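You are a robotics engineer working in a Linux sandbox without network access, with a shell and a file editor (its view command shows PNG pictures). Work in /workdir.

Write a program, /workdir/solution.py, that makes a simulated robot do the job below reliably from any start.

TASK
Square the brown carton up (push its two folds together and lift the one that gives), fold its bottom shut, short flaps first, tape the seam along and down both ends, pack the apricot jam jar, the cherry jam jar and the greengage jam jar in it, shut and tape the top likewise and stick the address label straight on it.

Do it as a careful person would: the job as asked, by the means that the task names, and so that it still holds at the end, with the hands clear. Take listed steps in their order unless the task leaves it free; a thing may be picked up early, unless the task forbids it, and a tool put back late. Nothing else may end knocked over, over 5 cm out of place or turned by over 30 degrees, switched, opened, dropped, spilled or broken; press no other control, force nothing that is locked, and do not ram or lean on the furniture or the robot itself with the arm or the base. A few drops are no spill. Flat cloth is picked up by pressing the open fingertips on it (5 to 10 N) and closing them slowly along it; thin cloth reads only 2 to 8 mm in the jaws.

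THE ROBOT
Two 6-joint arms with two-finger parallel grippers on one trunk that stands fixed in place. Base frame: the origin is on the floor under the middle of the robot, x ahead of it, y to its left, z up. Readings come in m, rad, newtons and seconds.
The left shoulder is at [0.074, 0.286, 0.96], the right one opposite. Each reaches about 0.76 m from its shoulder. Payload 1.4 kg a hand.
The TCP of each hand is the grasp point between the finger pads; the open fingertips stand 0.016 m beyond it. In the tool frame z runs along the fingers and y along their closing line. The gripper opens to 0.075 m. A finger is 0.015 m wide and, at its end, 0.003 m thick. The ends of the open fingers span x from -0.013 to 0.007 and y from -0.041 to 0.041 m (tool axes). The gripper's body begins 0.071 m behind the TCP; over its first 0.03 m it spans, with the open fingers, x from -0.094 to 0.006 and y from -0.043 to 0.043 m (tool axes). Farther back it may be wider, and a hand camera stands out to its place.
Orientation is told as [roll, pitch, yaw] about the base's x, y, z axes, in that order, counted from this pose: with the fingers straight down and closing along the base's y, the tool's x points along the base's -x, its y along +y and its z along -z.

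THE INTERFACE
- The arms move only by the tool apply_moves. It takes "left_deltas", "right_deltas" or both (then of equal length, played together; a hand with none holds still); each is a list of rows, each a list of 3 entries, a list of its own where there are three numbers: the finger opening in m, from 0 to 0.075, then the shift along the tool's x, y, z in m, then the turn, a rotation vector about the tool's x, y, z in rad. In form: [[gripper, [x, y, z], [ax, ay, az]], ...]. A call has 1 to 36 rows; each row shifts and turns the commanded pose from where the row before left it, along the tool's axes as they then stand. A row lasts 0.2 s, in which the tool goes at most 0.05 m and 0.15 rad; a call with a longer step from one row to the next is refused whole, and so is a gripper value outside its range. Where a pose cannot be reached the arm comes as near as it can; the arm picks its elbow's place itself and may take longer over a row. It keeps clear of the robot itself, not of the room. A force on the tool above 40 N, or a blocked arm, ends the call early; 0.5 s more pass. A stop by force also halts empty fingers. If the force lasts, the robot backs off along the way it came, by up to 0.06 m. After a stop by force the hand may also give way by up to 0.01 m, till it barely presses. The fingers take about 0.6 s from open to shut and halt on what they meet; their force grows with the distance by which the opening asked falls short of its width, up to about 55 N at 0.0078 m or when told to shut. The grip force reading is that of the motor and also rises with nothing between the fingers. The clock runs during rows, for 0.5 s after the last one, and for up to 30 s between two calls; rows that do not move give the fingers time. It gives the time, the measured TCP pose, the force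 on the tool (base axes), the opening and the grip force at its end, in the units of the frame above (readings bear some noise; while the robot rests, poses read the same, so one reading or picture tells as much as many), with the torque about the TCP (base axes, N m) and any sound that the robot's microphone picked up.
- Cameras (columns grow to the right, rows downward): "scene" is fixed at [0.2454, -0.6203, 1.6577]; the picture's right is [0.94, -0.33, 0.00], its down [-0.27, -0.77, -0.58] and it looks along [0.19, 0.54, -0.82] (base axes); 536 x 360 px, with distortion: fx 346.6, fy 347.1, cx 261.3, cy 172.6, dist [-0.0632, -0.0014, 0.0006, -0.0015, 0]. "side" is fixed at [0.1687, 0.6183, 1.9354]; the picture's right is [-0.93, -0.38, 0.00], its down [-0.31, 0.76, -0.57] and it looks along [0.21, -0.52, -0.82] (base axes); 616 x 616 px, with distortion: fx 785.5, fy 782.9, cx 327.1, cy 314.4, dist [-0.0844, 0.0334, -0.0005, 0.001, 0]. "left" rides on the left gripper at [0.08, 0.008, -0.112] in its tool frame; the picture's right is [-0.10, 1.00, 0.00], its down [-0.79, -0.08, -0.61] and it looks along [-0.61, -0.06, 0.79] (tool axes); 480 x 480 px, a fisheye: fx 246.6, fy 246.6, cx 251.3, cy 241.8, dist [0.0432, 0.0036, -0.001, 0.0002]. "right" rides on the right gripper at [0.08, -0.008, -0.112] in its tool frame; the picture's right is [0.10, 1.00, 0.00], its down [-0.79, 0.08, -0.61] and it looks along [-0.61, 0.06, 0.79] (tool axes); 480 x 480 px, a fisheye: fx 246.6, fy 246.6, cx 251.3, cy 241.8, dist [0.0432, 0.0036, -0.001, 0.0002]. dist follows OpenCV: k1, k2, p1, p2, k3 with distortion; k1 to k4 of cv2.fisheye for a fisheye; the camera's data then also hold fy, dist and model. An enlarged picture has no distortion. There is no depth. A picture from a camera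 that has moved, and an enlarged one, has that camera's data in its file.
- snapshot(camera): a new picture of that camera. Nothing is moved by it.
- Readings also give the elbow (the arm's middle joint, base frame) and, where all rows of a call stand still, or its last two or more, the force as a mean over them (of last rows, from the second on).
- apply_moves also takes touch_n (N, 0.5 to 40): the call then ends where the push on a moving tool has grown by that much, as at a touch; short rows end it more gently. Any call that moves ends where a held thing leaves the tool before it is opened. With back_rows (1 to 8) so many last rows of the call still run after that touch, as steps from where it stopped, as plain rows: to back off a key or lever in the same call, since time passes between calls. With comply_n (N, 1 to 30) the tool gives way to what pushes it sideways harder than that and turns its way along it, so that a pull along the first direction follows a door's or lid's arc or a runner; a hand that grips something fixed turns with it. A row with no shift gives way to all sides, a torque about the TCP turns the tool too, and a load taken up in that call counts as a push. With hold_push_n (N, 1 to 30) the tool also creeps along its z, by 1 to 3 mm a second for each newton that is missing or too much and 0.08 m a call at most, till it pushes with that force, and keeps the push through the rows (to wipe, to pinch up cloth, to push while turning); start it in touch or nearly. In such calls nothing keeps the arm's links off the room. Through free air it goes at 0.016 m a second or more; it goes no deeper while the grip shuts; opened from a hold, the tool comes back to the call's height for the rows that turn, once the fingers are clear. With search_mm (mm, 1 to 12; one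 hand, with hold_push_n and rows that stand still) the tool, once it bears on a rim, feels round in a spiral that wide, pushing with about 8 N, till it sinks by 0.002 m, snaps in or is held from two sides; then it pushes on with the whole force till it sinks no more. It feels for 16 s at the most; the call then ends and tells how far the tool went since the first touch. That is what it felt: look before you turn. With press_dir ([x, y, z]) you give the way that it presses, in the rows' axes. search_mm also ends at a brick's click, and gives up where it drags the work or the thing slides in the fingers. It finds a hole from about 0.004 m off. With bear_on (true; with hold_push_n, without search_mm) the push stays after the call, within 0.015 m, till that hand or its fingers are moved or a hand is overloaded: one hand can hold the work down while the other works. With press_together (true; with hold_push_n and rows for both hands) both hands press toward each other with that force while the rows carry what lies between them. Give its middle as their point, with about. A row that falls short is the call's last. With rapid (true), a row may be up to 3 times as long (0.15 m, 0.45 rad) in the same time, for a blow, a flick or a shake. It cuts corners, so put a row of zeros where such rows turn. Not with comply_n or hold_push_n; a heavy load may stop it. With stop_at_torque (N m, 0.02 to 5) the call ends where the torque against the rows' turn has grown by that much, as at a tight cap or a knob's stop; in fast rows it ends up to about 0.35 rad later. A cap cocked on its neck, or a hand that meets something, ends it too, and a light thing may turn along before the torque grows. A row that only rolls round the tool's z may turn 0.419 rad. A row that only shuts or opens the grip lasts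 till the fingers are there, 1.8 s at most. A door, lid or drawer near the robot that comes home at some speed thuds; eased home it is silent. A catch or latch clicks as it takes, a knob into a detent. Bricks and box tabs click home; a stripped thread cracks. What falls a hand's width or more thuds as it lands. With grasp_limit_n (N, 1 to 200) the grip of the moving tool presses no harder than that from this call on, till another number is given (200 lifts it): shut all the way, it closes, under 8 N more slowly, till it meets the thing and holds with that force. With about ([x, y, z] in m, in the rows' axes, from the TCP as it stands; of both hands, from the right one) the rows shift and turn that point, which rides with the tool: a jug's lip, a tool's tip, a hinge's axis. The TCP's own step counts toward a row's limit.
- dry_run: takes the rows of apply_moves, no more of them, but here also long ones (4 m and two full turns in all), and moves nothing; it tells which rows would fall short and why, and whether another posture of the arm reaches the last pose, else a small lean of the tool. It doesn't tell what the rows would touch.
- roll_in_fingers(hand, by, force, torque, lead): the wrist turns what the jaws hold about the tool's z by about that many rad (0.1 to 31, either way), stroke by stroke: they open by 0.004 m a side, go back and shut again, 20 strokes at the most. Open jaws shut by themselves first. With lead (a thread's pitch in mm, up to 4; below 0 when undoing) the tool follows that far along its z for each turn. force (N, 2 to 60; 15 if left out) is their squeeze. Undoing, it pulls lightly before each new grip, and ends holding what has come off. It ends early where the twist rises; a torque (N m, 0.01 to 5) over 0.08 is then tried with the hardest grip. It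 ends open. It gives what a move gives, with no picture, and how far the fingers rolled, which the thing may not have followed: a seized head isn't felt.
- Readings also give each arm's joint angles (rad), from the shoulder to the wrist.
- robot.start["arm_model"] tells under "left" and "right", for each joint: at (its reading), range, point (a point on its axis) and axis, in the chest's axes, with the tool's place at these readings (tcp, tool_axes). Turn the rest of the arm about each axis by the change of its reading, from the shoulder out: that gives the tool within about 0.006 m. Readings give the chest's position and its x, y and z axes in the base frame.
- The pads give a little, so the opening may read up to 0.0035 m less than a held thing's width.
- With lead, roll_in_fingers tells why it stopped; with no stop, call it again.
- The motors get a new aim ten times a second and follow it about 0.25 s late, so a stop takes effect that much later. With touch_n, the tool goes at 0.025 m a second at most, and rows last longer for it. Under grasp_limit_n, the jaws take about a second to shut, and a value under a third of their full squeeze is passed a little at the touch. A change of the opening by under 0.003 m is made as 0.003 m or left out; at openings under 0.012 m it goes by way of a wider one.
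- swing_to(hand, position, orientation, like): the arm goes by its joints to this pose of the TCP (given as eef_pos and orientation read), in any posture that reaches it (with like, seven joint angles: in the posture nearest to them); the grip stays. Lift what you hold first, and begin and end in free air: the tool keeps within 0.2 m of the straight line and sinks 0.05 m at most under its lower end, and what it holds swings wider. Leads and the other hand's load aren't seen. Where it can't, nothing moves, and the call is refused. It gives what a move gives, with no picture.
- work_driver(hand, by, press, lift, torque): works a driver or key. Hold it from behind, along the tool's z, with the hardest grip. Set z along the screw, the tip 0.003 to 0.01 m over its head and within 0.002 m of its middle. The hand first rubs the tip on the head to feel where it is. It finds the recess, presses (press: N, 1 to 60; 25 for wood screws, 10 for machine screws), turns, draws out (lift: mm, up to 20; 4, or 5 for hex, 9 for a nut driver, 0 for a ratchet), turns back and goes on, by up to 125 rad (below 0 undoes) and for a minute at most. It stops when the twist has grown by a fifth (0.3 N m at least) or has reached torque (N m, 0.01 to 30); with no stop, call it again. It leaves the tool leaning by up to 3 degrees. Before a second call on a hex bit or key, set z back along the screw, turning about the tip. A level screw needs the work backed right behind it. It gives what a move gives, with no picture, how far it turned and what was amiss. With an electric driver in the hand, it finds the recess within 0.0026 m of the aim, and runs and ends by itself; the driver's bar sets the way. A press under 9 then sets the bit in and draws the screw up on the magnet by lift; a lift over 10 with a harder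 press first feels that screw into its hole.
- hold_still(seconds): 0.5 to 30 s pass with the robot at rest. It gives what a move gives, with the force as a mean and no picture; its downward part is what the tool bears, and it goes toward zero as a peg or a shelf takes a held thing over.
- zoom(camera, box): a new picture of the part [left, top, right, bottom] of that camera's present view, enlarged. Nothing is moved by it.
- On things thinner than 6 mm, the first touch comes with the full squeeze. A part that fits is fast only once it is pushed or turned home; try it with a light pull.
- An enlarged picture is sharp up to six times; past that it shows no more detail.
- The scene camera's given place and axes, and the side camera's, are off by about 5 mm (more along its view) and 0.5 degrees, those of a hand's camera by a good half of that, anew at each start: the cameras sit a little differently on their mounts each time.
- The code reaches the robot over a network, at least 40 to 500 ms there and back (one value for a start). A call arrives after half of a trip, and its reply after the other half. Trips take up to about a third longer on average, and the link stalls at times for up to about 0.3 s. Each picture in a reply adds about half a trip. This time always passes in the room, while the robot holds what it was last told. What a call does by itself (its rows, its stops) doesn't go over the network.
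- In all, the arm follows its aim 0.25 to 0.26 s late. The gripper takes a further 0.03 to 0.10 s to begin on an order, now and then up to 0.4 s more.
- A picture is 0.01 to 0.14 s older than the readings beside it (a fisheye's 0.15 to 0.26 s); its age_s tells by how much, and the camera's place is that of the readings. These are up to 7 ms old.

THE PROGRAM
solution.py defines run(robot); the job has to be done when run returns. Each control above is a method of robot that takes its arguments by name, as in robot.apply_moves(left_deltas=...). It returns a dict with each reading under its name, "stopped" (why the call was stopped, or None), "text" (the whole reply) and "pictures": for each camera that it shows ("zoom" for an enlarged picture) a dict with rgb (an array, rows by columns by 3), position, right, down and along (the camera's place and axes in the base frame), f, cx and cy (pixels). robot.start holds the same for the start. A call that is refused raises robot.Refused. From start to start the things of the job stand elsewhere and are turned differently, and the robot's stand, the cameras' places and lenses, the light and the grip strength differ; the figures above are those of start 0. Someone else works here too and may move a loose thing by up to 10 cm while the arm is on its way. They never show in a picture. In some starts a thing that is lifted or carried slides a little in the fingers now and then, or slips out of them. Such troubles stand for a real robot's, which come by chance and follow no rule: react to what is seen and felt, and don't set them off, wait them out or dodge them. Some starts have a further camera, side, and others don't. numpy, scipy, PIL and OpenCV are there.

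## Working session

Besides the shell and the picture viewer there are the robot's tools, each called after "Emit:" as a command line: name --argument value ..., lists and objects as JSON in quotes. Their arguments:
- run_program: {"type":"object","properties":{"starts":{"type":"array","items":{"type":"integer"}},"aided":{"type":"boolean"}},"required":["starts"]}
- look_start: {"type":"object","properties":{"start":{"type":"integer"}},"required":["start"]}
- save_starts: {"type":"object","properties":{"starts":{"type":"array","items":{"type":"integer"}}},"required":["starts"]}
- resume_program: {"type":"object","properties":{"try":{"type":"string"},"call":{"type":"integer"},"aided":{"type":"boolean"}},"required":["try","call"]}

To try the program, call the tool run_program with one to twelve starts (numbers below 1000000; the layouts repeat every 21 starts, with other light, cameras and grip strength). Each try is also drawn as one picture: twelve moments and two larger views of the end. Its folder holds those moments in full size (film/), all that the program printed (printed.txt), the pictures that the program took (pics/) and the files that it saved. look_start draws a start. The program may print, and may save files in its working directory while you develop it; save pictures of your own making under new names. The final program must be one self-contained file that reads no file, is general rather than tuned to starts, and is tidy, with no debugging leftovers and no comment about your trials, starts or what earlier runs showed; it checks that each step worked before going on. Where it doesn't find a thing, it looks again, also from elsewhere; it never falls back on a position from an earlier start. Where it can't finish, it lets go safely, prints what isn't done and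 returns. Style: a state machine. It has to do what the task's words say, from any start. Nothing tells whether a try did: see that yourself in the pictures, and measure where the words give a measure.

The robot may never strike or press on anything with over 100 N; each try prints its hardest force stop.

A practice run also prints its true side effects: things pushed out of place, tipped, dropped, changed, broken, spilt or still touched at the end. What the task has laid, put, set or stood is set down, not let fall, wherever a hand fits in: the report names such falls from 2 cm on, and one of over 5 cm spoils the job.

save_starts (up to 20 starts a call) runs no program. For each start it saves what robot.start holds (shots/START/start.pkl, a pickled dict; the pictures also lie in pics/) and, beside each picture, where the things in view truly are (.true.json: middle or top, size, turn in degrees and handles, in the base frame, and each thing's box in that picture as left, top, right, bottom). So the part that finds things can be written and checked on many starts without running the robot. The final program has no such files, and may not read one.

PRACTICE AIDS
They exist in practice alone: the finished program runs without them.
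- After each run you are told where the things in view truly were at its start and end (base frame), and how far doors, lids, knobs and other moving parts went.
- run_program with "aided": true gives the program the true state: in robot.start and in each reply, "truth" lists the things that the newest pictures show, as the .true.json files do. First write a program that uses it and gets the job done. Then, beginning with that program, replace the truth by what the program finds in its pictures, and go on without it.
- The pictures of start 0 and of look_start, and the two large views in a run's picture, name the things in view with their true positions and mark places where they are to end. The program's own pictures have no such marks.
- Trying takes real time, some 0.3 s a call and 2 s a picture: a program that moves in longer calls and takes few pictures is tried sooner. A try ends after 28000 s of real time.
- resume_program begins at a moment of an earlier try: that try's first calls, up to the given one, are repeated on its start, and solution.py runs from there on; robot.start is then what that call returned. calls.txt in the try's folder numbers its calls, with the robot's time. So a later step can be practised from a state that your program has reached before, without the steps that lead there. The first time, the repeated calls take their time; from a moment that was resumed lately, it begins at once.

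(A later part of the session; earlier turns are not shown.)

```bash
cd /workdir; ls runs/092_start0; cut -c1-230 runs/092_start0/log.txt | head -40; echo; cut -c1-230 runs/092_start8/log.txt
```

```text
calls.txt
film
film.png
log.txt
pics
printed.txt
q002_calibrate_scene.jpg
q002_calibrate_scene.pkl
q003_calibrate_side.jpg
q003_calibrate_side.pkl
q005_calibrate_left.jpg
q005_calibrate_left.pkl
q006_calibrate_right.jpg
q006_calibrate_right.pkl
q008_calibrate_left.jpg
q008_calibrate_left.pkl
q009_calibrate_right.jpg
q009_calibrate_right.pkl
q011_calibrate_left.jpg
q011_calibrate_left.pkl
q012_calibrate_right.jpg
q012_calibrate_right.pkl
q014_calibrate_left.jpg
q014_calibrate_left.pkl
q015_calibrate_right.jpg
q015_calibrate_right.pkl
q017_calibrate_left.jpg
q017_calibrate_left.pkl
q018_calibrate_right.jpg
q018_calibrate_right.pkl
q020_survey_scene.jpg
q020_survey_scene.pkl
q021_survey_right.jpg
q021_survey_right.pkl
q022_survey_left.jpg
q022_survey_left.pkl
q023_survey_side.jpg
q023_survey_side.pkl
q024_survey_scene.jpg
q024_survey_scene.pkl
q026_pry_right.jpg
q026_pry_right.pkl
q030_pry_left.jpg
q030_pry_left.pkl
q031_pry_right.jpg
q031_pry_right.pkl
q044_pry_right.jpg
q044_pry_right.pkl
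q048_pry_left.jpg
q048_pry_left.pkl
q049_pry_right.jpg
q049_pry_right.pkl
q058_pry_right.jpg
q058_pry_right.pkl
q062_pry_left.jpg
q062_pry_left.pkl
q063_pry_right.jpg
q063_pry_right.pkl
q076_pry_right.jpg
q076_pry_right.pkl
q080_pry_left.jpg
q080_pry_left.pkl
q081_pry_right.jpg
q081_pry_right.pkl
q094_pry_right.jpg
q094_pry_right.pkl
q098_pry_left.jpg
q098_pry_left.pkl
q099_pry_right.jpg
q099_pry_right.pkl
q108_pry_right.jpg
q108_pry_right.pkl
q112_pry_left.jpg
q112_pry_left.pkl
q113_pry_right.jpg
q113_pry_right.pkl
q125_pry_scene.jpg
q125_pry_scene.pkl
solution.py
state_106.pkl
state_124.pkl
state_18.pkl
state_24.pkl
state_42.pkl
state_56.pkl
state_74.pkl
state_92.pkl
calibration {'left': array([-18.,  -1.,   5., -11., -20.,  -7.]), 'right': array([ 10.,   1.,   3., -38.,   7.,   9.])} {'left': array([-0.,  3.,  1.,  1.,  2.,  2.]), 'right': array([ 0.,  1., -2., -4.,  0.,  0.]), 'scene': array
== mark survey call 18 t=23.4
spot [ 0.45 -0.01  0.74] [ 0.45 -0.01  0.74] [ 0.661 -0.283  0.794]
== mark pry call 24 t=30.1
down l p [0.634 0.03  0.754] err [ 2. -3.  6.] deg [ 0.3 -1.5  0.1] F [-2.8  2.3  4.7] w 0.0 m 0.54
down r p [ 0.441 -0.131  0.749] err [ 1. -7.  3.] deg [-1.2 -1.  -1.6] F [-3.3 -1.3  6.3] w 0.0597 m 0.62
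hover l p [0.635 0.03  0.752] err [ 3. -3.  4.] deg [ 0.4 -1.6  0.1] F [-3.9  1.8  8.6] w 0.0 m 0.54
hover r p [ 0.393 -0.143  0.742] err [-4. -5. -2.] deg [-0.6  0.3 -0.1] F [ 1.   0.  -1.5] w 0.06 m 0.45
in r p [ 0.428 -0.12   0.743] err [-2. -0.  1.] deg [ 0.1 -0.1 -0.2] F [-2.2  1.   1.6] w 0.06 m 0.60
   in flap: s 0.259 depth 0.006 off -0.008 tool [-0.09 -0.81 -0.58]
in r p [ 0.432 -0.119  0.763] err [2. 1. 7.] deg [ 0.9 -1.  -0.2] F [ 1.4 -0.2 -1.2] w 0.06 m 0.57
   in flap: s 0.258 depth 0.010 off 0.012 tool [-0.1  -0.85 -0.52]
in r p [ 0.445 -0.113  0.827] err [ 8.  4. 13.] deg [ 1.9 -2.6 -0.2] F [-0.5  0.1 -1.8] w 0.06 m 0.58
   in flap: s 0.253 depth 0.024 off 0.076 tool [-0.1  -0.87 -0.48]
in r p [ 0.466 -0.097  0.818] err [ 6.  8. 14.] deg [ 2.3 -2.2  1.1] F [-1.5 -0.6  1.3] w 0.06 m 0.68
   in flap: s 0.239 depth 0.046 off 0.067 tool [-0.13 -0.87 -0.49]
   in flap: s 0.239 depth 0.051 off 0.070 tool [-0.12 -0.87 -0.48]
    bbf=0 btf=0 bw=178 fbf=-0 ftf=0 lbf=0 ltf=0 lw=2 rbf=-0 [0.491, 0.039, 0.819] -85.0 tilt 0
shut l p [0.634 0.028 0.752] err [ 2. -5.  4.] deg [ 0.3 -1.3 -0.1] F [-1.8  2.6  9.4] w 0.0 m 0.54
shut r p [ 0.471 -0.097  0.821] err [ 9.  7. 15.] deg [ 2.3 -2.9  0.8] F [0.7 0.5 0.9] w 0.0 m 0.63
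== mark pry call 42 t=64.4
down l p [0.629 0.033 0.757] err [-0. -3.  9.] deg [-0.3 -1.1 -0.6] F [ 0.  -0.8  3.4] w 0.0 m 0.57
down r p [ 0.452 -0.139  0.747] err [ 0. -2.  1.] deg [-0.1 -0.2 -0.1] F [-3.5 -2.   5.5] w 0.06 m 0.59
hover l p [0.628 0.033 0.753] err [-1. -3.  5.] deg [-0.2 -0.9 -0.7] F [-2.9  0.8  7.6] w 0.0 m 0.57
hover r p [ 0.408 -0.156  0.737] err [-2. -1. -2.] deg [-0.   0.3  0. ] F [0.  1.1 2.6] w 0.06 m 0.41
[54] stopped in row 5 (right hand): the force on the tool passed its limit at 40 N (the readings are from after the stop); the commanded pose is now the measured one []
in r p [ 0.425 -0.151  0.776] err [0. 0. 0.] deg [ 0. -0.  0.] F [0.  0.1 0.3] w 0.06 m 0.46
   in flap: s 0.274 depth -0.008 off 0.025 tool [-0.07 -0.81 -0.58]
== mark pry call 56 t=90.7
down l p [0.631 0.032 0.754] err [-3. -3.  6.] deg [-0.4  0.2 -0.4] F [-4.2  2.2  5.7] w 0.0 m 0.53
down r p [ 0.455 -0.141  0.749] err [-1. -3.  3.] deg [-0.6 -0.5 -0.7] F [-2.4 -1.4  3.9] w 0.06 m 0.61
hover l p [0.63  0.033 0.752] err [-4. -3.  4.] deg [-0.6  0.4 -0.4] F [-3.2  2.5 10.5] w 0.0 m 0.53
hover r p [ 0.414 -0.157  0.746] err [-1. -2. -1.] deg [-0.1  0.1 -0.2] F [0.7 0.1 0.6] w 0.06 m 0.42
in r p [ 0.443 -0.14   0.746] err [-3. -5.  1.] deg [-0.6 -0.6 -0.9] F [-4.7 -0.9  6.5] w 0.06 m 0.58
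   in flap: s 0.264 depth 0.006 off -0.003 tool [-0.08 -0.81 -0.59]
in r p [ 0.45  -0.134  0.766] err [4. 0. 7.] deg [ 0.7 -1.8 -0.6] F [ 1.2  0.2 -1.4] w 0.06 m 0.54
   in flap: s 0.259 depth 0.014 off 0.015 tool [-0.1  -0.85 -0.51]
in r p [ 0.465 -0.126  0.833] err [11.  5. 16.] deg [ 1.6 -3.3 -0.4] F [ 0.3  0.7 -2.2] w 0.06 m 0.56
   in flap: s 0.254 depth 0.029 off 0.083 tool [-0.11 -0.88 -0.47]
in r p [ 0.485 -0.11   0.825] err [11.  7. 18.] deg [ 1.9 -3.4  0.2] F [-2.3 -0.9  1.2] w 0.06 m 0.65

calibration {'left': array([ -5.,   2.,  -2., -17.,  -8.,  15.]), 'right': array([ -4.,  -2.,   5., -17., -10.,  -2.])} {'left': array([ 0.,  3.,  2., -7., -0., -1.]), 'right': array([-2., -0., -3., -6., -1., -0.]), 'scene': array
== mark survey call 18 t=25.2
spot [ 0.45  -0.004  0.74 ] [0.45 0.06 0.74] [ 0.587 -0.139  0.794]
== mark pry call 24 t=32.2
down l p [0.555 0.147 0.752] err [-1. -3.  4.] deg [-0.8 -0.2 -0.5] F [-2.1  0.9  4.2] w 0.0 m 1.16
down r p [0.332 0.041 0.752] err [ 1. -3.  6.] deg [-0.  -0.7 -0.9] F [-1.6 -0.9  5.2] w 0.0598 m 0.41
hover l p [0.555 0.147 0.751] err [-1. -3.  3.] deg [-0.8 -0.2 -0.5] F [-2.7  3.1  8.3] w 0.0 m 1.16
hover r p [0.285 0.032 0.743] err [-2. -9. -4.] deg [-1.7  0.4  0.2] F [0.6 0.5 0.4] w 0.06 m 0.17
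in r p [0.317 0.052 0.743] err [-6.  2. -2.] deg [0.2 0.7 0.3] F [-2.9 -2.7  1.1] w 0.06 m 0.35
   in flap: s 0.258 depth 0.004 off -0.008 tool [-0.08 -0.67 -0.74]
in r p [0.319 0.05  0.749] err [ -4.  -0. -10.] deg [-0.   1.3  0.2] F [-0.8  3.1 -2.1] w 0.0602 m 0.35
   in flap: s 0.257 depth 0.003 off -0.005 tool [-0.06 -0.71 -0.7 ]
in r p [0.331 0.046 0.804] err [  0.  -6. -13.] deg [-0.9  1.2 -0.6] F [-0.7  1.5 -1.3] w 0.0602 m 0.47
   in flap: s 0.258 depth 0.005 off -0.002 tool [-0.04 -0.95 -0.3 ]
in r p [0.357 0.058 0.807] err [ 2.  1. -0.] deg [ 0.8 -0.6 -0.3] F [-2.9 -2.1 -0.4] w 0.0602 m 0.49
   in flap: s 0.241 depth 0.027 off -0.005 tool [-0.07 -0.97 -0.22]
   in flap: s 0.237 depth 0.030 off 0.003 tool [-0.07 -0.99 -0.14]
    bbf=-11 btf=-2 bw=178 fbf=-0 ftf=3 lbf=1 ltf=-3 lw=2 rbf=1 None None tilt 17
shut l p [0.563 0.144 0.758] err [ 7. -6. 10.] deg [-2.4 -2.1  0. ] F [1.  0.7 7.8] w 0.0 m 1.16
shut r p [0.366 0.06  0.819] err [9. 2. 9.] deg [ 1.7 -2.4 -0.9] F [0.2 0.1 0.7] w 0.0026 m 0.25
== mark square call 40 t=60.2
   hang bbf=-0 btf=-1 bw=175 fbf=-0 ftf=1 lbf=1 ltf=-1 lw=5 rbf=1 [0.432, 0.187, 0.989] -69.0 tilt 66
   door bbf=-3 btf=-1 bw=45 fbf=-0 ftf=1 lbf=1 ltf=-1 lw=135 rbf=1 [0.45, -0.084, 0.947] -69.0 tilt 63
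   sprung bbf=-2 btf=-1 bw=92 fbf=-0 ftf=1 lbf=1 ltf=-1 lw=88 rbf=1 [0.372, 0.008, 0.929] -69.0 tilt 64
== mark stand call 49 t=89.5
down r p [0.448 0.022 0.989] err [7. 2. 8.] deg [ 1.1 -2.6 -0.2] F [-2.1 -1.3  1. ] w 0.0026 m 0.13
   tilt 0.26 bbf=2 btf=-1 bw=104 fbf=-0 ftf=5 lbf=1 ltf=-1 lw=76 rbf=1 [0.399, -0.015, 0.919] -30.0 tilt 75
   eased bbf=2 btf=-1 bw=104 fbf=-0 ftf=3 lbf=1 ltf=-1 lw=76 rbf=1 [0.409, 0.004, 0.916] -30.0 tilt 81
   stands lbf=1 lw=75 [0.424, 0.029, 0.906] -30.0 tilt 90
== mark fold_short call 57 t=109.2
box [0.4404 0.0195 0.906 ] -29.999999999999993 75.4
16 3.5 l p [0.343 0.036 0.964] err [-5. -5. -1.] deg [-0.6  0.9 -0.6] F [-4.2  1.6  1.3] w 0.036 m 0.39
16 3.5 r p [ 0.52  -0.032  0.965] err [ 0. -3. -3.] deg [-0.3  0.2 -0.2] F [ 1.6 -2.9 -1.3] w 0.0749 m 0.09
    bbf=1 bw=88 fbf=-0 ftf=1 lbf=12 ltf=-1 lw=92 rbf=11 rtf=1 rw=92 [0.44, 0.02, 0.909] -30.0 tilt 90
32 3.8 l p [0.356 0.033 0.959] err [-8. -3.  0.] deg [-0.3  1.8 -1. ] F [-3.8  0.7  3.3] w 0.036 m 0.41
32 3.8 r p [ 0.514 -0.028  0.964] err [ 7. -6. -0.] deg [-0.5 -0.8 -0.5] F [ 6.2 -1.1  0.7] w 0.0749 m 0.11
    bbf=0 bw=86 fbf=-0 ftf=-0 lbf=27 ltf=-1 lw=94 rbf=16 rtf=1 rw=94 [0.441, 0.021, 0.909] -30.0 tilt 90
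32 4.9 l p [0.36  0.031 0.958] err [-4. -5. -1.] deg [-0.7  1.1 -0.9] F [-4.8  1.2  3.3] w 0.036 m 0.41
32 4.9 r p [ 0.511 -0.028  0.958] err [ 4. -6. -7.] deg [-1.  -0.1 -0.6] F [ 5.6 -1.7  0.9] w 0.0749 m 0.11
    bbf=-2 bw=82 fbf=-0 ftf=0 lbf=29 ltf=-1 lw=98 rbf=20 rtf=1 rw=98 [0.445, 0.019, 0.906] -30.0 tilt 90
48 5.4 l p [0.37  0.029 0.951] err [-8. -5.  2.] deg [-0.   1.7 -1.2] F [-3.4 -0.3  4.4] w 0.036 m 0.42
48 5.4 r p [ 0.504 -0.02   0.953] err [ 9. -4. -4.] deg [-0.3 -0.8 -0.4] F [ 3.8 -4.5  0. ] w 0.0749 m 0.09
    bbf=-3 bw=83 fbf=-1 ftf=0 lbf=42 ltf=-1 lw=97 rbf=30 rtf=1 rw=97 [0.444, 0.023, 0.906] -28.0 tilt 90
48 6.5 l p [0.371 0.028 0.95 ] err [-7. -6.  1.] deg [-0.2  1.5 -1.3] F [-3.8 -0.6  4.3] w 0.036 m 0.42
48 6.5 r p [ 0.502 -0.02   0.952] err [ 6. -4. -5.] deg [-0.6 -0.3 -0.4] F [ 1.9 -4.1  0.4] w 0.0749 m 0.09
    bbf=-3 bw=83 fbf=-2 ftf=0 lbf=43 ltf=-1 lw=97 rbf=33 rtf=1 rw=97 [0.444, 0.023, 0.906] -28.0 tilt 90
in l p [0.379 0.01  0.9  ] err [ 0. -0. -3.] deg [0.5 0.8 0.3] F [-1.1  1.8  5.3] w 0.0132 m 0.42
in r p [ 0.484 -0.01   0.9  ] err [11. -7. -2.] deg [-0.9 -1.5 -0.7] F [2.2 2.3 4.3] w 0.0746 m 0.23
    bbf=-2 bw=89 fbf=-2 ftf=3 lbf=101 ltf=-1 lw=91 rbf=103 rtf=1 rw=91 [0.437, 0.023, 0.906] -28.0 tilt 90
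held l p [0.312 0.046 0.978] err [ 3. -5. 15.] deg [-1.7 -1.3 -0.3] F [ 1.9 -0.7 -0.2] w 0.0137 m 0.31
held r p [ 0.483 -0.009  0.896] err [10. -6. -5.] deg [-0.8 -1.3 -0.9] F [3.3 1.5 3.8] w 0.0746 m 0.23
    bbf=-2 btf=-0 bw=90 fbf=-2 ftf=3 lbf=54 lw=90 rbf=107 rtf=1 rw=90 [0.437, 0.023, 0.906] -28.0 tilt 90
== mark fold_long call 73 t=136.6
lean 1.3
box [0.4354 0.0233 0.906 ] -27.99999999999999 90.5
shut l p [0.402 0.128 0.942] err [ -1.   2. -10.] deg [0.8 1.2 0.7] F [-1.5  2.1  0.5] w 0.0026 m 0.31
    bbf=1 btf=-0 bw=90 fbf=-1 ftf=3 lbf=54 lw=90 rbf=107 rtf=1 rw=90 [0.435, 0.022, 0.906] -27.0 tilt 90
36 l p [0.392 0.111 0.944] err [ 2.  7. -1.] deg [-11.1   2.1   5.6] F [-5.3 11.8 11.3] w 0.012 m 0.29
    bbf=8 btf=-2 bw=93 fbf=-1 ftf=11 lbf=54 lw=87 rbf=108 rtf=1 rw=87 [0.426, 0.014, 0.906] -24.0 tilt 89
72 l p [0.379 0.081 0.915] err [-4. -8. -9.] deg [ 1.2  1.2 -2.6] F [ 0.6 -0.1  3.5] w 0.0029 m 0.07
    bbf=-10 btf=-1 bw=87 fbf=-1 ftf=5 lbf=53 ltf=1 lw=93 rbf=64 rtf=0 rw=93 None None tilt 5
44 l p [0.41  0.128 0.963] err [ 5. -9. 21.] deg [-1.8 -4.  -1.7] F [-1.9 -3.7  9.8] w 0.0026 m 0.21
    bbf=-20 btf=-1 bw=97 fbf=-6 ftf=7 lbf=53 ltf=-0 lw=83 rbf=64 rw=83 [0.458, 0.091, 0.874] -29.0 tilt 25
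   let go bbf=-9 btf=-1 bw=94 fbf=-1 ftf=1 lbf=53 ltf=-0 lw=86 rbf=63 rw=86 [0.457, 0.109, 0.819] -40.0 tilt 1
lean 1.2
box [0.488  0.1375 0.819 ] -40.0 85.90000000000002
shut l p [0.382 0.13  0.945] err [ 1. -0. -7.] deg [0.6 0.9 0.7] F [-1.6  0.9 -0.3] w 0.0 m 0.37
    bbf=-9 btf=-1 bw=94 fbf=-1 ftf=1 lbf=53 ltf=-0 lw=86 rbf=63 rtf=0 rw=86 None None tilt 1
TROUBLE fold_long 98 missed the long flap
wall 342 s
```

```bash
cd /workdir; for s in 12 17 19 5; do echo "#### $s"; sed -n '/mark square/,$p' runs/092_start$s/log.txt | grep -v '^\(16\|32\|48\) [0-9.]* [lr] p' | sed 's/ btf=[-0-9]*//; s/ ftf=[-0-9]*//; s/ ltf=[-0-9]*//; s/ rtf=[-0-9]*//; s/ bw=[-0-9]*//; s/ rw=[-0-9]*//; s/ m [-0-9.]*$//' | cut -c1-170; done
```

```text
#### 12
== mark square call 40 t=49.9
   hang bbf=1 fbf=-0 lbf=1 lw=13 [0.427, 0.154, 0.965] -71.0 tilt 67
   door bbf=-3 fbf=-0 lbf=1 lw=134 [0.45, -0.093, 0.958] -71.0 tilt 61
   sprung bbf=-1 fbf=-0 lbf=1 lw=86 rbf=-0 [0.373, 0.006, 0.933] -70.0 tilt 64
== mark stand call 49 t=77.1
down r p [0.448 0.022 0.996] err [ 7.  9. 15.] deg [ 3.  -2.5 -0.6] F [-2.  -2.2  1.1] w 0.0027
   tilt 0.26 bbf=3 fbf=-0 lbf=1 lw=81 rbf=-0 [0.409, -0.024, 0.924] -32.0 tilt 74
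   eased bbf=1 fbf=-0 lbf=1 lw=78 rbf=-0 [0.405, -0.015, 0.906] -29.0 tilt 90
   stands fbf=-0 lbf=1 [0.409, -0.008, 0.906] -29.0 tilt 90
== mark fold_short call 57 t=95.0
box [ 0.4229 -0.0157  0.906 ] -29.000000000000004 77.8
    bbf=0 fbf=-0 lbf=12 lw=92 rbf=11 [0.42, -0.015, 0.906] -29.0 tilt 90
[68] None ['left hand out of reach, approached as far as the arm can: row 2 (row 2: the arm would meet the other arm; short by 0.003 m and 0.0 rad)']
    bbf=0 fbf=-0 lbf=24 lw=92 rbf=18 [0.421, -0.014, 0.906] -29.0 tilt 90
[69] None ['right hand out of reach, approached as far as the arm can: row 2 (row 2: the arm would meet the other arm; short by 0.007 m and 0.0 rad)']
    bbf=-2 fbf=-0 lbf=51 lw=94 rbf=24 [0.426, -0.011, 0.906] -31.0 tilt 90
in l p [ 0.374 -0.026  0.899] err [13.  0. -4.] deg [ 0.  -0.6  0.2] F [-6.8  6.4 14.4] w 0.0106
in r p [ 0.432 -0.039  0.928] err [-25.  -1.  27.] deg [ 1.4  2.4 -0.5] F [ 2.5 -1.9 14.4] w 0.0745
    bbf=-2 fbf=-1 lbf=99 lw=90 rbf=34 [0.421, -0.016, 0.906] -32.0 tilt 90
held l p [0.311 0.012 0.965] err [20. -1.  3.] deg [-0.7 -2.7  1.6] F [ 0.6 -0.4 -0.3] w 0.0139
held r p [ 0.406 -0.024  0.9  ] err [-51.  13.  -1.] deg [ 1.7  8.1 -0.1] F [-1.4  1.6  3.6] w 0.0747
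    bbf=-1 fbf=-1 lbf=91 lw=87 rbf=25 [0.382, 0.011, 0.906] -39.0 tilt 90
== mark fold_long call 71 t=116.2
lean 1.3
box [0.3865 0.0099 0.906 ] -39.0 87.5
shut l p [0.377 0.12  0.945] err [ 3.  4. -7.] deg [0.8 1.5 0.6] F [-1.6  3.1 -0.3] w 0.0027
    bbf=0 fbf=-1 lbf=93 lw=87 rbf=25 [0.385, 0.012, 0.906] -40.0 tilt 90
36 l p [0.37  0.094 0.953] err [12. -3.  8.] deg [-9.5  2.4  2.2] F [-3.6  6.9 11.2] w 0.0116
    bbf=2 fbf=-1 lbf=99 lw=88 rbf=25 [0.387, -0.013, 0.911] -38.0 tilt 86
72 l p [0.359 0.074 0.902] err [ 12. -11. -22.] deg [ 6.   2.  -2.9] F [-0.3 -2.   3.7] w 0.003
    bbf=-11 fbf=-0 lbf=54 lw=88 rbf=26 [0.443, 0.044, 0.82] -42.0 tilt 1
44 l p [0.407 0.062 0.947] err [ 1. -6.  5.] deg [-1.4 -0.8 -0.8] F [-1.8 -1.9  7.2] w 0.0027
    bbf=-31 fbf=-2 lbf=54 lw=86 rbf=26 [0.475, 0.029, 0.852] -32.0 tilt 14
   let go bbf=-10 fbf=-2 lbf=54 lw=86 rbf=26 [0.419, 0.048, 0.832] -54.0 tilt 6
lean 1.25
box [0.3925 0.0135 0.819 ] -34.0 86.7
shut l p [ 0.283 -0.012  0.947] err [-3. -6. -5.] deg [ 1.1  0.8 -0.8] F [-0.5  0.6 -0.2] w 0.0
    bbf=-10 fbf=-0 lbf=54 lw=87 rbf=26 None None tilt 0
TROUBLE fold_long 96 missed the long flap
wall 326 s
#### 17
== mark square call 40 t=60.3
   hang bbf=0 fbf=0 lbf=0 lw=5 [0.445, 0.179, 0.991] -69.0 tilt 66
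   door bbf=-3 fbf=0 lbf=0 lw=135 [0.465, -0.092, 0.952] -69.0 tilt 62
   sprung bbf=-2 fbf=0 lbf=0 lw=88 [0.388, -0.002, 0.933] -69.0 tilt 62
== mark stand call 49 t=89.1
down r p [0.455 0.028 0.988] err [11.  8. 11.] deg [ 2.6 -2.8 -0.1] F [-1.5 -2.2  1. ] w 0.0025
   tilt 0.23 bbf=1 fbf=0 lbf=0 lw=85 [0.437, -0.026, 0.919] -30.0 tilt 74
   eased bbf=1 fbf=0 lbf=0 lw=85 [0.428, -0.024, 0.906] -28.0 tilt 90
   stands fbf=0 lbf=0 [0.432, -0.017, 0.906] -28.0 tilt 90
== mark fold_short call 57 t=109.1
box [ 0.4382 -0.0203  0.906 ] -27.99999999999999 84.6
    bbf=0 fbf=0 lbf=14 lw=88 rbf=12 [0.445, -0.026, 0.909] -28.0 tilt 90
    bbf=0 fbf=0 lbf=28 lw=88 rbf=29 [0.447, -0.028, 0.906] -28.0 tilt 90
    bbf=0 fbf=0 lbf=32 lw=88 rbf=29 [0.447, -0.028, 0.906] -28.0 tilt 90
[70] None ['right hand out of reach, approached as far as the arm can: row 1 (row 1: the arm would meet the other arm; short by 0.012 m and 0.052 rad)']
    bbf=0 fbf=0 lbf=41 lw=88 rbf=33 [0.447, -0.027, 0.906] -28.0 tilt 90
[71] stopped in row 17 (left hand): the held thing left the tool; the commanded pose is now the measured one []
in l p [ 0.371 -0.02   0.945] err [0. 0. 0.] deg [-0. -0. -0.] F [-0.3  1.2  1.8] w 0.014
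in r p [ 0.431 -0.045  0.951] err [0. 0. 0.] deg [0. 0. 0.] F [ 1.2 -0.1  1.9] w 0.0748
    bbf=0 fbf=0 lbf=78 lw=91 rbf=64 [0.432, -0.029, 0.906] -34.0 tilt 90
held l p [0.302 0.015 1.014] err [ 1. -2.  9.] deg [-2.2 -0.7 -0.4] F [ 1.6 -1.  -0.3] w 0.014
held r p [ 0.43  -0.043  0.945] err [-1.  2. -6.] deg [-0.4 -0.2  0.2] F [1.9 1.7 3.2] w 0.0748
    bbf=0 fbf=0 lbf=41 lw=90 rbf=70 [0.433, -0.028, 0.906] -34.0 tilt 90
== mark fold_long call 72 t=134.6
lean 1.3
box [ 0.4332 -0.0281  0.906 ] -34.0 89.8
shut l p [0.409 0.075 0.946] err [-3. -2. -6.] deg [ 0.9  0.8 -0.9] F [-3.2  2.2  0.9] w 0.0028
    bbf=0 fbf=0 lbf=41 lw=87 rbf=70 [0.434, -0.031, 0.906] -37.0 tilt 90
36 l p [0.388 0.033 0.953] err [ -9. -23.   8.] deg [-15.    5.3  -1.2] F [-5.8  7.  12.5] w 0.0095
    bbf=3 fbf=0 lbf=41 lw=88 rbf=70 [0.424, -0.069, 0.908] -34.0 tilt 84
72 l p [0.383 0.03  0.919] err [ -5. -13.  -5.] deg [ 1.1  0.9 -3. ] F [-0.3  0.3  2.9] w 0.0028
    bbf=-10 fbf=-4 lbf=40 lw=98 rbf=39 [0.497, -0.001, 0.83] -33.0 tilt 6
44 l p [0.413 0.106 0.973] err [  7. -11.  32.] deg [-4.1 -5.3 -1.1] F [-2.7 -2.2 12.1] w 0.0025
    bbf=-12 fbf=-2 lbf=40 lw=95 rbf=39 [0.509, 0.044, 0.896] -29.0 tilt 34
   let go bbf=-22 fbf=-4 lbf=22 lw=75 rbf=39 [0.408, 0.132, 0.827] -45.0 tilt 5
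lean 1.15
box [0.4215 0.0936 0.82  ] -33.0 79.5
shut l p [0.316 0.073 0.941] err [ -0.   1. -11.] deg [ 1.2  1.2 -0.1] F [-0.9  0.7 -1. ] w 0.0
    bbf=-9 fbf=-2 lbf=26 lw=80 rbf=39 [0.41, 0.101, 0.82] -33.0 tilt 1
TROUBLE fold_long 95 missed the long flap
wall 359 s
#### 19
== mark square call 40 t=66.9
   hang bbf=0 fbf=-0 lbf=1 lw=4 rbf=-0 [0.444, 0.178, 0.997] -69.0 tilt 65
   door bbf=-11 fbf=-0 lbf=2 lw=135 rbf=-0 [0.478, -0.065, 0.934] -62.0 tilt 52
   sprung bbf=-12 fbf=-0 lbf=1 lw=129 rbf=-0 [0.466, -0.062, 0.931] -62.0 tilt 51
== mark stand call 49 t=97.2
down r p [0.466 0.024 1.003] err [22.  4. 26.] deg [ 1.5 -7.3  0.6] F [-0.9 -1.6  3. ] w 0.0026
   tilt 0.23 bbf=2 fbf=-0 lbf=1 lw=100 rbf=-0 [0.476, -0.041, 0.93] -25.0 tilt 74
   eased bbf=-4 fbf=-0 lbf=1 lw=87 rbf=-0 [0.452, -0.03, 0.908] -18.0 tilt 88
   stands fbf=-0 [0.454, -0.024, 0.906] -18.0 tilt 90
== mark fold_short call 57 t=118.1
box [ 0.4584 -0.0254  0.906 ] -18.0 86.5
    bbf=-4 fbf=-0 lbf=14 lw=87 rbf=12 [0.457, -0.026, 0.906] -18.0 tilt 90
    bbf=-4 fbf=-0 lbf=28 lw=87 rbf=23 [0.457, -0.026, 0.906] -18.0 tilt 90
    bbf=-4 fbf=-0 lbf=48 lw=87 rbf=34 [0.457, -0.025, 0.906] -19.0 tilt 90
in l p [ 0.402 -0.041  0.901] err [ 2.  7. -2.] deg [ 0.6 -0.   1.4] F [-1.5  2.3  6.4] w 0.0134
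in r p [ 0.498 -0.049  0.9  ] err [ 2. -8. -1.] deg [-1.5 -0.1 -1.1] F [3.  0.5 3.2] w 0.0746
    bbf=-4 fbf=-0 lbf=100 lw=87 rbf=102 [0.449, -0.034, 0.906] -19.0 tilt 90
held l p [ 0.326 -0.023  0.969] err [ 3. -0.  6.] deg [-1.  -0.8  0.3] F [ 1.6 -1.6  0.3] w 0.0138
held r p [ 0.495 -0.046  0.895] err [-0. -6. -6.] deg [-1.6  0.2 -0.9] F [3.  0.2 3.9] w 0.0746
    bbf=-4 fbf=-0 lbf=74 lw=88 rbf=108 [0.446, -0.03, 0.906] -19.0 tilt 90
== mark fold_long call 71 t=146.6
lean 1.3
box [ 0.4491 -0.0311  0.906 ] -18.99999999999999 87.5
shut l p [0.403 0.067 0.948] err [ 2.  2. -4.] deg [0.7 0.4 0.6] F [-4.   2.6 -0.3] w 0.0026
    bbf=1 fbf=-0 lbf=73 lw=87 rbf=108 [0.446, -0.03, 0.906] -19.0 tilt 90
36 l p [0.398 0.051 0.951] err [ 6. 10.  6.] deg [-12.1  -0.4   6.1] F [-5.2 13.4 10.7] w 0.0096
    bbf=15 fbf=-0 lbf=68 lw=87 rbf=108 [0.449, -0.034, 0.908] -17.0 tilt 88
72 l p [ 0.391 -0.019  0.981] err [  4. -45.  56.] deg [-17.3  -6.8  -6.9] F [-0.7 -4.2 11.3] w 0.0029
    bbf=14 fbf=-0 lbf=69 lw=87 rbf=107 [0.464, -0.072, 0.926] -20.0 tilt 48
44 l p [0.408 0.064 0.947] err [ 2. -4.  6.] deg [-1.3 -1.  -0.5] F [-1.9 -0.6  3.2] w 0.0026
    bbf=-32 fbf=-4 lbf=53 lw=84 rbf=64 [0.47, 0.046, 0.847] -28.0 tilt 13
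   let go bbf=-14 fbf=-0 lbf=53 lw=87 rbf=64 [0.456, 0.05, 0.819] -36.0 tilt 0
lean 1.2
box [0.4596 0.0474 0.819 ] -36.00000000000001 86.6
shut l p [0.35  0.031 0.941] err [ -4.  -1. -11.] deg [ 0.8  1.7 -0.8] F [-2.1  0.9 -0.2] w 0.0
    bbf=-14 fbf=-0 lbf=53 lw=87 rbf=64 [0.456, 0.05, 0.819] -36.0 tilt 0
TROUBLE fold_long 94 missed the long flap
wall 397 s
#### 5
== mark square call 40 t=57.1
   hang bbf=0 fbf=-0 lbf=0 lw=5 rbf=-0 [0.436, 0.206, 0.986] -70.0 tilt 65
   door bbf=-3 fbf=-0 lbf=0 lw=135 rbf=-0 [0.453, -0.067, 0.954] -71.0 tilt 61
   sprung bbf=-1 fbf=-0 lbf=0 lw=88 rbf=-0 [0.376, 0.027, 0.933] -71.0 tilt 64
== mark stand call 49 t=85.5
down r p [0.443 0.036 0.995] err [ 6.  5. 12.] deg [ 2.2 -2.  -0.7] F [-1.2 -1.1  0. ] w 0.0025
   tilt 0.29 bbf=2 fbf=-0 lbf=0 lw=87 rbf=-0 [0.412, -0.015, 0.92] -32.0 tilt 72
   eased bbf=1 fbf=-0 lbf=0 lw=78 rbf=-0 [0.413, 0.003, 0.906] -20.0 tilt 90
   stands fbf=-0 lbf=0 [0.416, 0.01, 0.906] -20.0 tilt 90
== mark fold_short call 57 t=104.3
box [0.4305 0.0047 0.906 ] -20.000000000000004 78.10000000000001
    bbf=0 fbf=-1 lbf=56 lw=91 rbf=5 [0.409, 0.012, 0.911] -25.0 tilt 89
    bbf=-0 fbf=-1 lbf=68 lw=93 rbf=5 [0.405, 0.019, 0.91] -27.0 tilt 89
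    bbf=-2 fbf=-1 lbf=75 lw=93 rbf=8 [0.404, 0.021, 0.906] -29.0 tilt 90
    bbf=-2 fbf=-1 lbf=75 lw=93 rbf=9 [0.404, 0.021, 0.906] -29.0 tilt 90
    bbf=-2 fbf=-1 lbf=75 lw=93 rbf=10 [0.404, 0.021, 0.906] -29.0 tilt 90
    bbf=-2 fbf=-1 lbf=75 lw=93 rbf=12 [0.404, 0.021, 0.906] -29.0 tilt 90
in l p [ 0.373 -0.03   0.923] err [  2. -15.  21.] deg [-6.4 -1.9 -0.5] F [ 0.5 -0.9 15.4] w 0.0139
in r p [ 0.471 -0.018  0.911] err [ 4. -6. 10.] deg [-1.2 -1.4 -0.6] F [ 0.6 -0.1  7.4] w 0.0745
    bbf=-1 fbf=-2 lbf=80 lw=88 rbf=4 [0.359, 0.023, 0.906] -28.0 tilt 87
held l p [0.307 0.02  0.965] err [11.  8.  3.] deg [-0.  -2.3  3. ] F [ 3.2 -1.9  2.9] w 0.0137
held r p [ 0.469 -0.015  0.907] err [ 2. -4.  6.] deg [-1.  -1.3 -0.5] F [1.9 0.2 6.2] w 0.0745
    bbf=-1 fbf=-0 lbf=39 lw=92 rbf=1 [0.358, 0.028, 0.905] -31.0 tilt 89
== mark fold_long call 74 t=133.1
lean 1.3
box [0.3711 0.0883 0.906 ] -58.00000000000001 103.0
shut l p [0.396 0.193 0.949] err [ 2. -0. -3.] deg [-0.1  0.6 -0.2] F [0.2 1.  2.6] w 0.0
    bbf=-2 fbf=-3 lbf=62 lw=90 rbf=-1 [0.382, 0.122, 0.908] -64.0 tilt 90
TROUBLE fold_long 81 missed the long flap
wall 269 s
```

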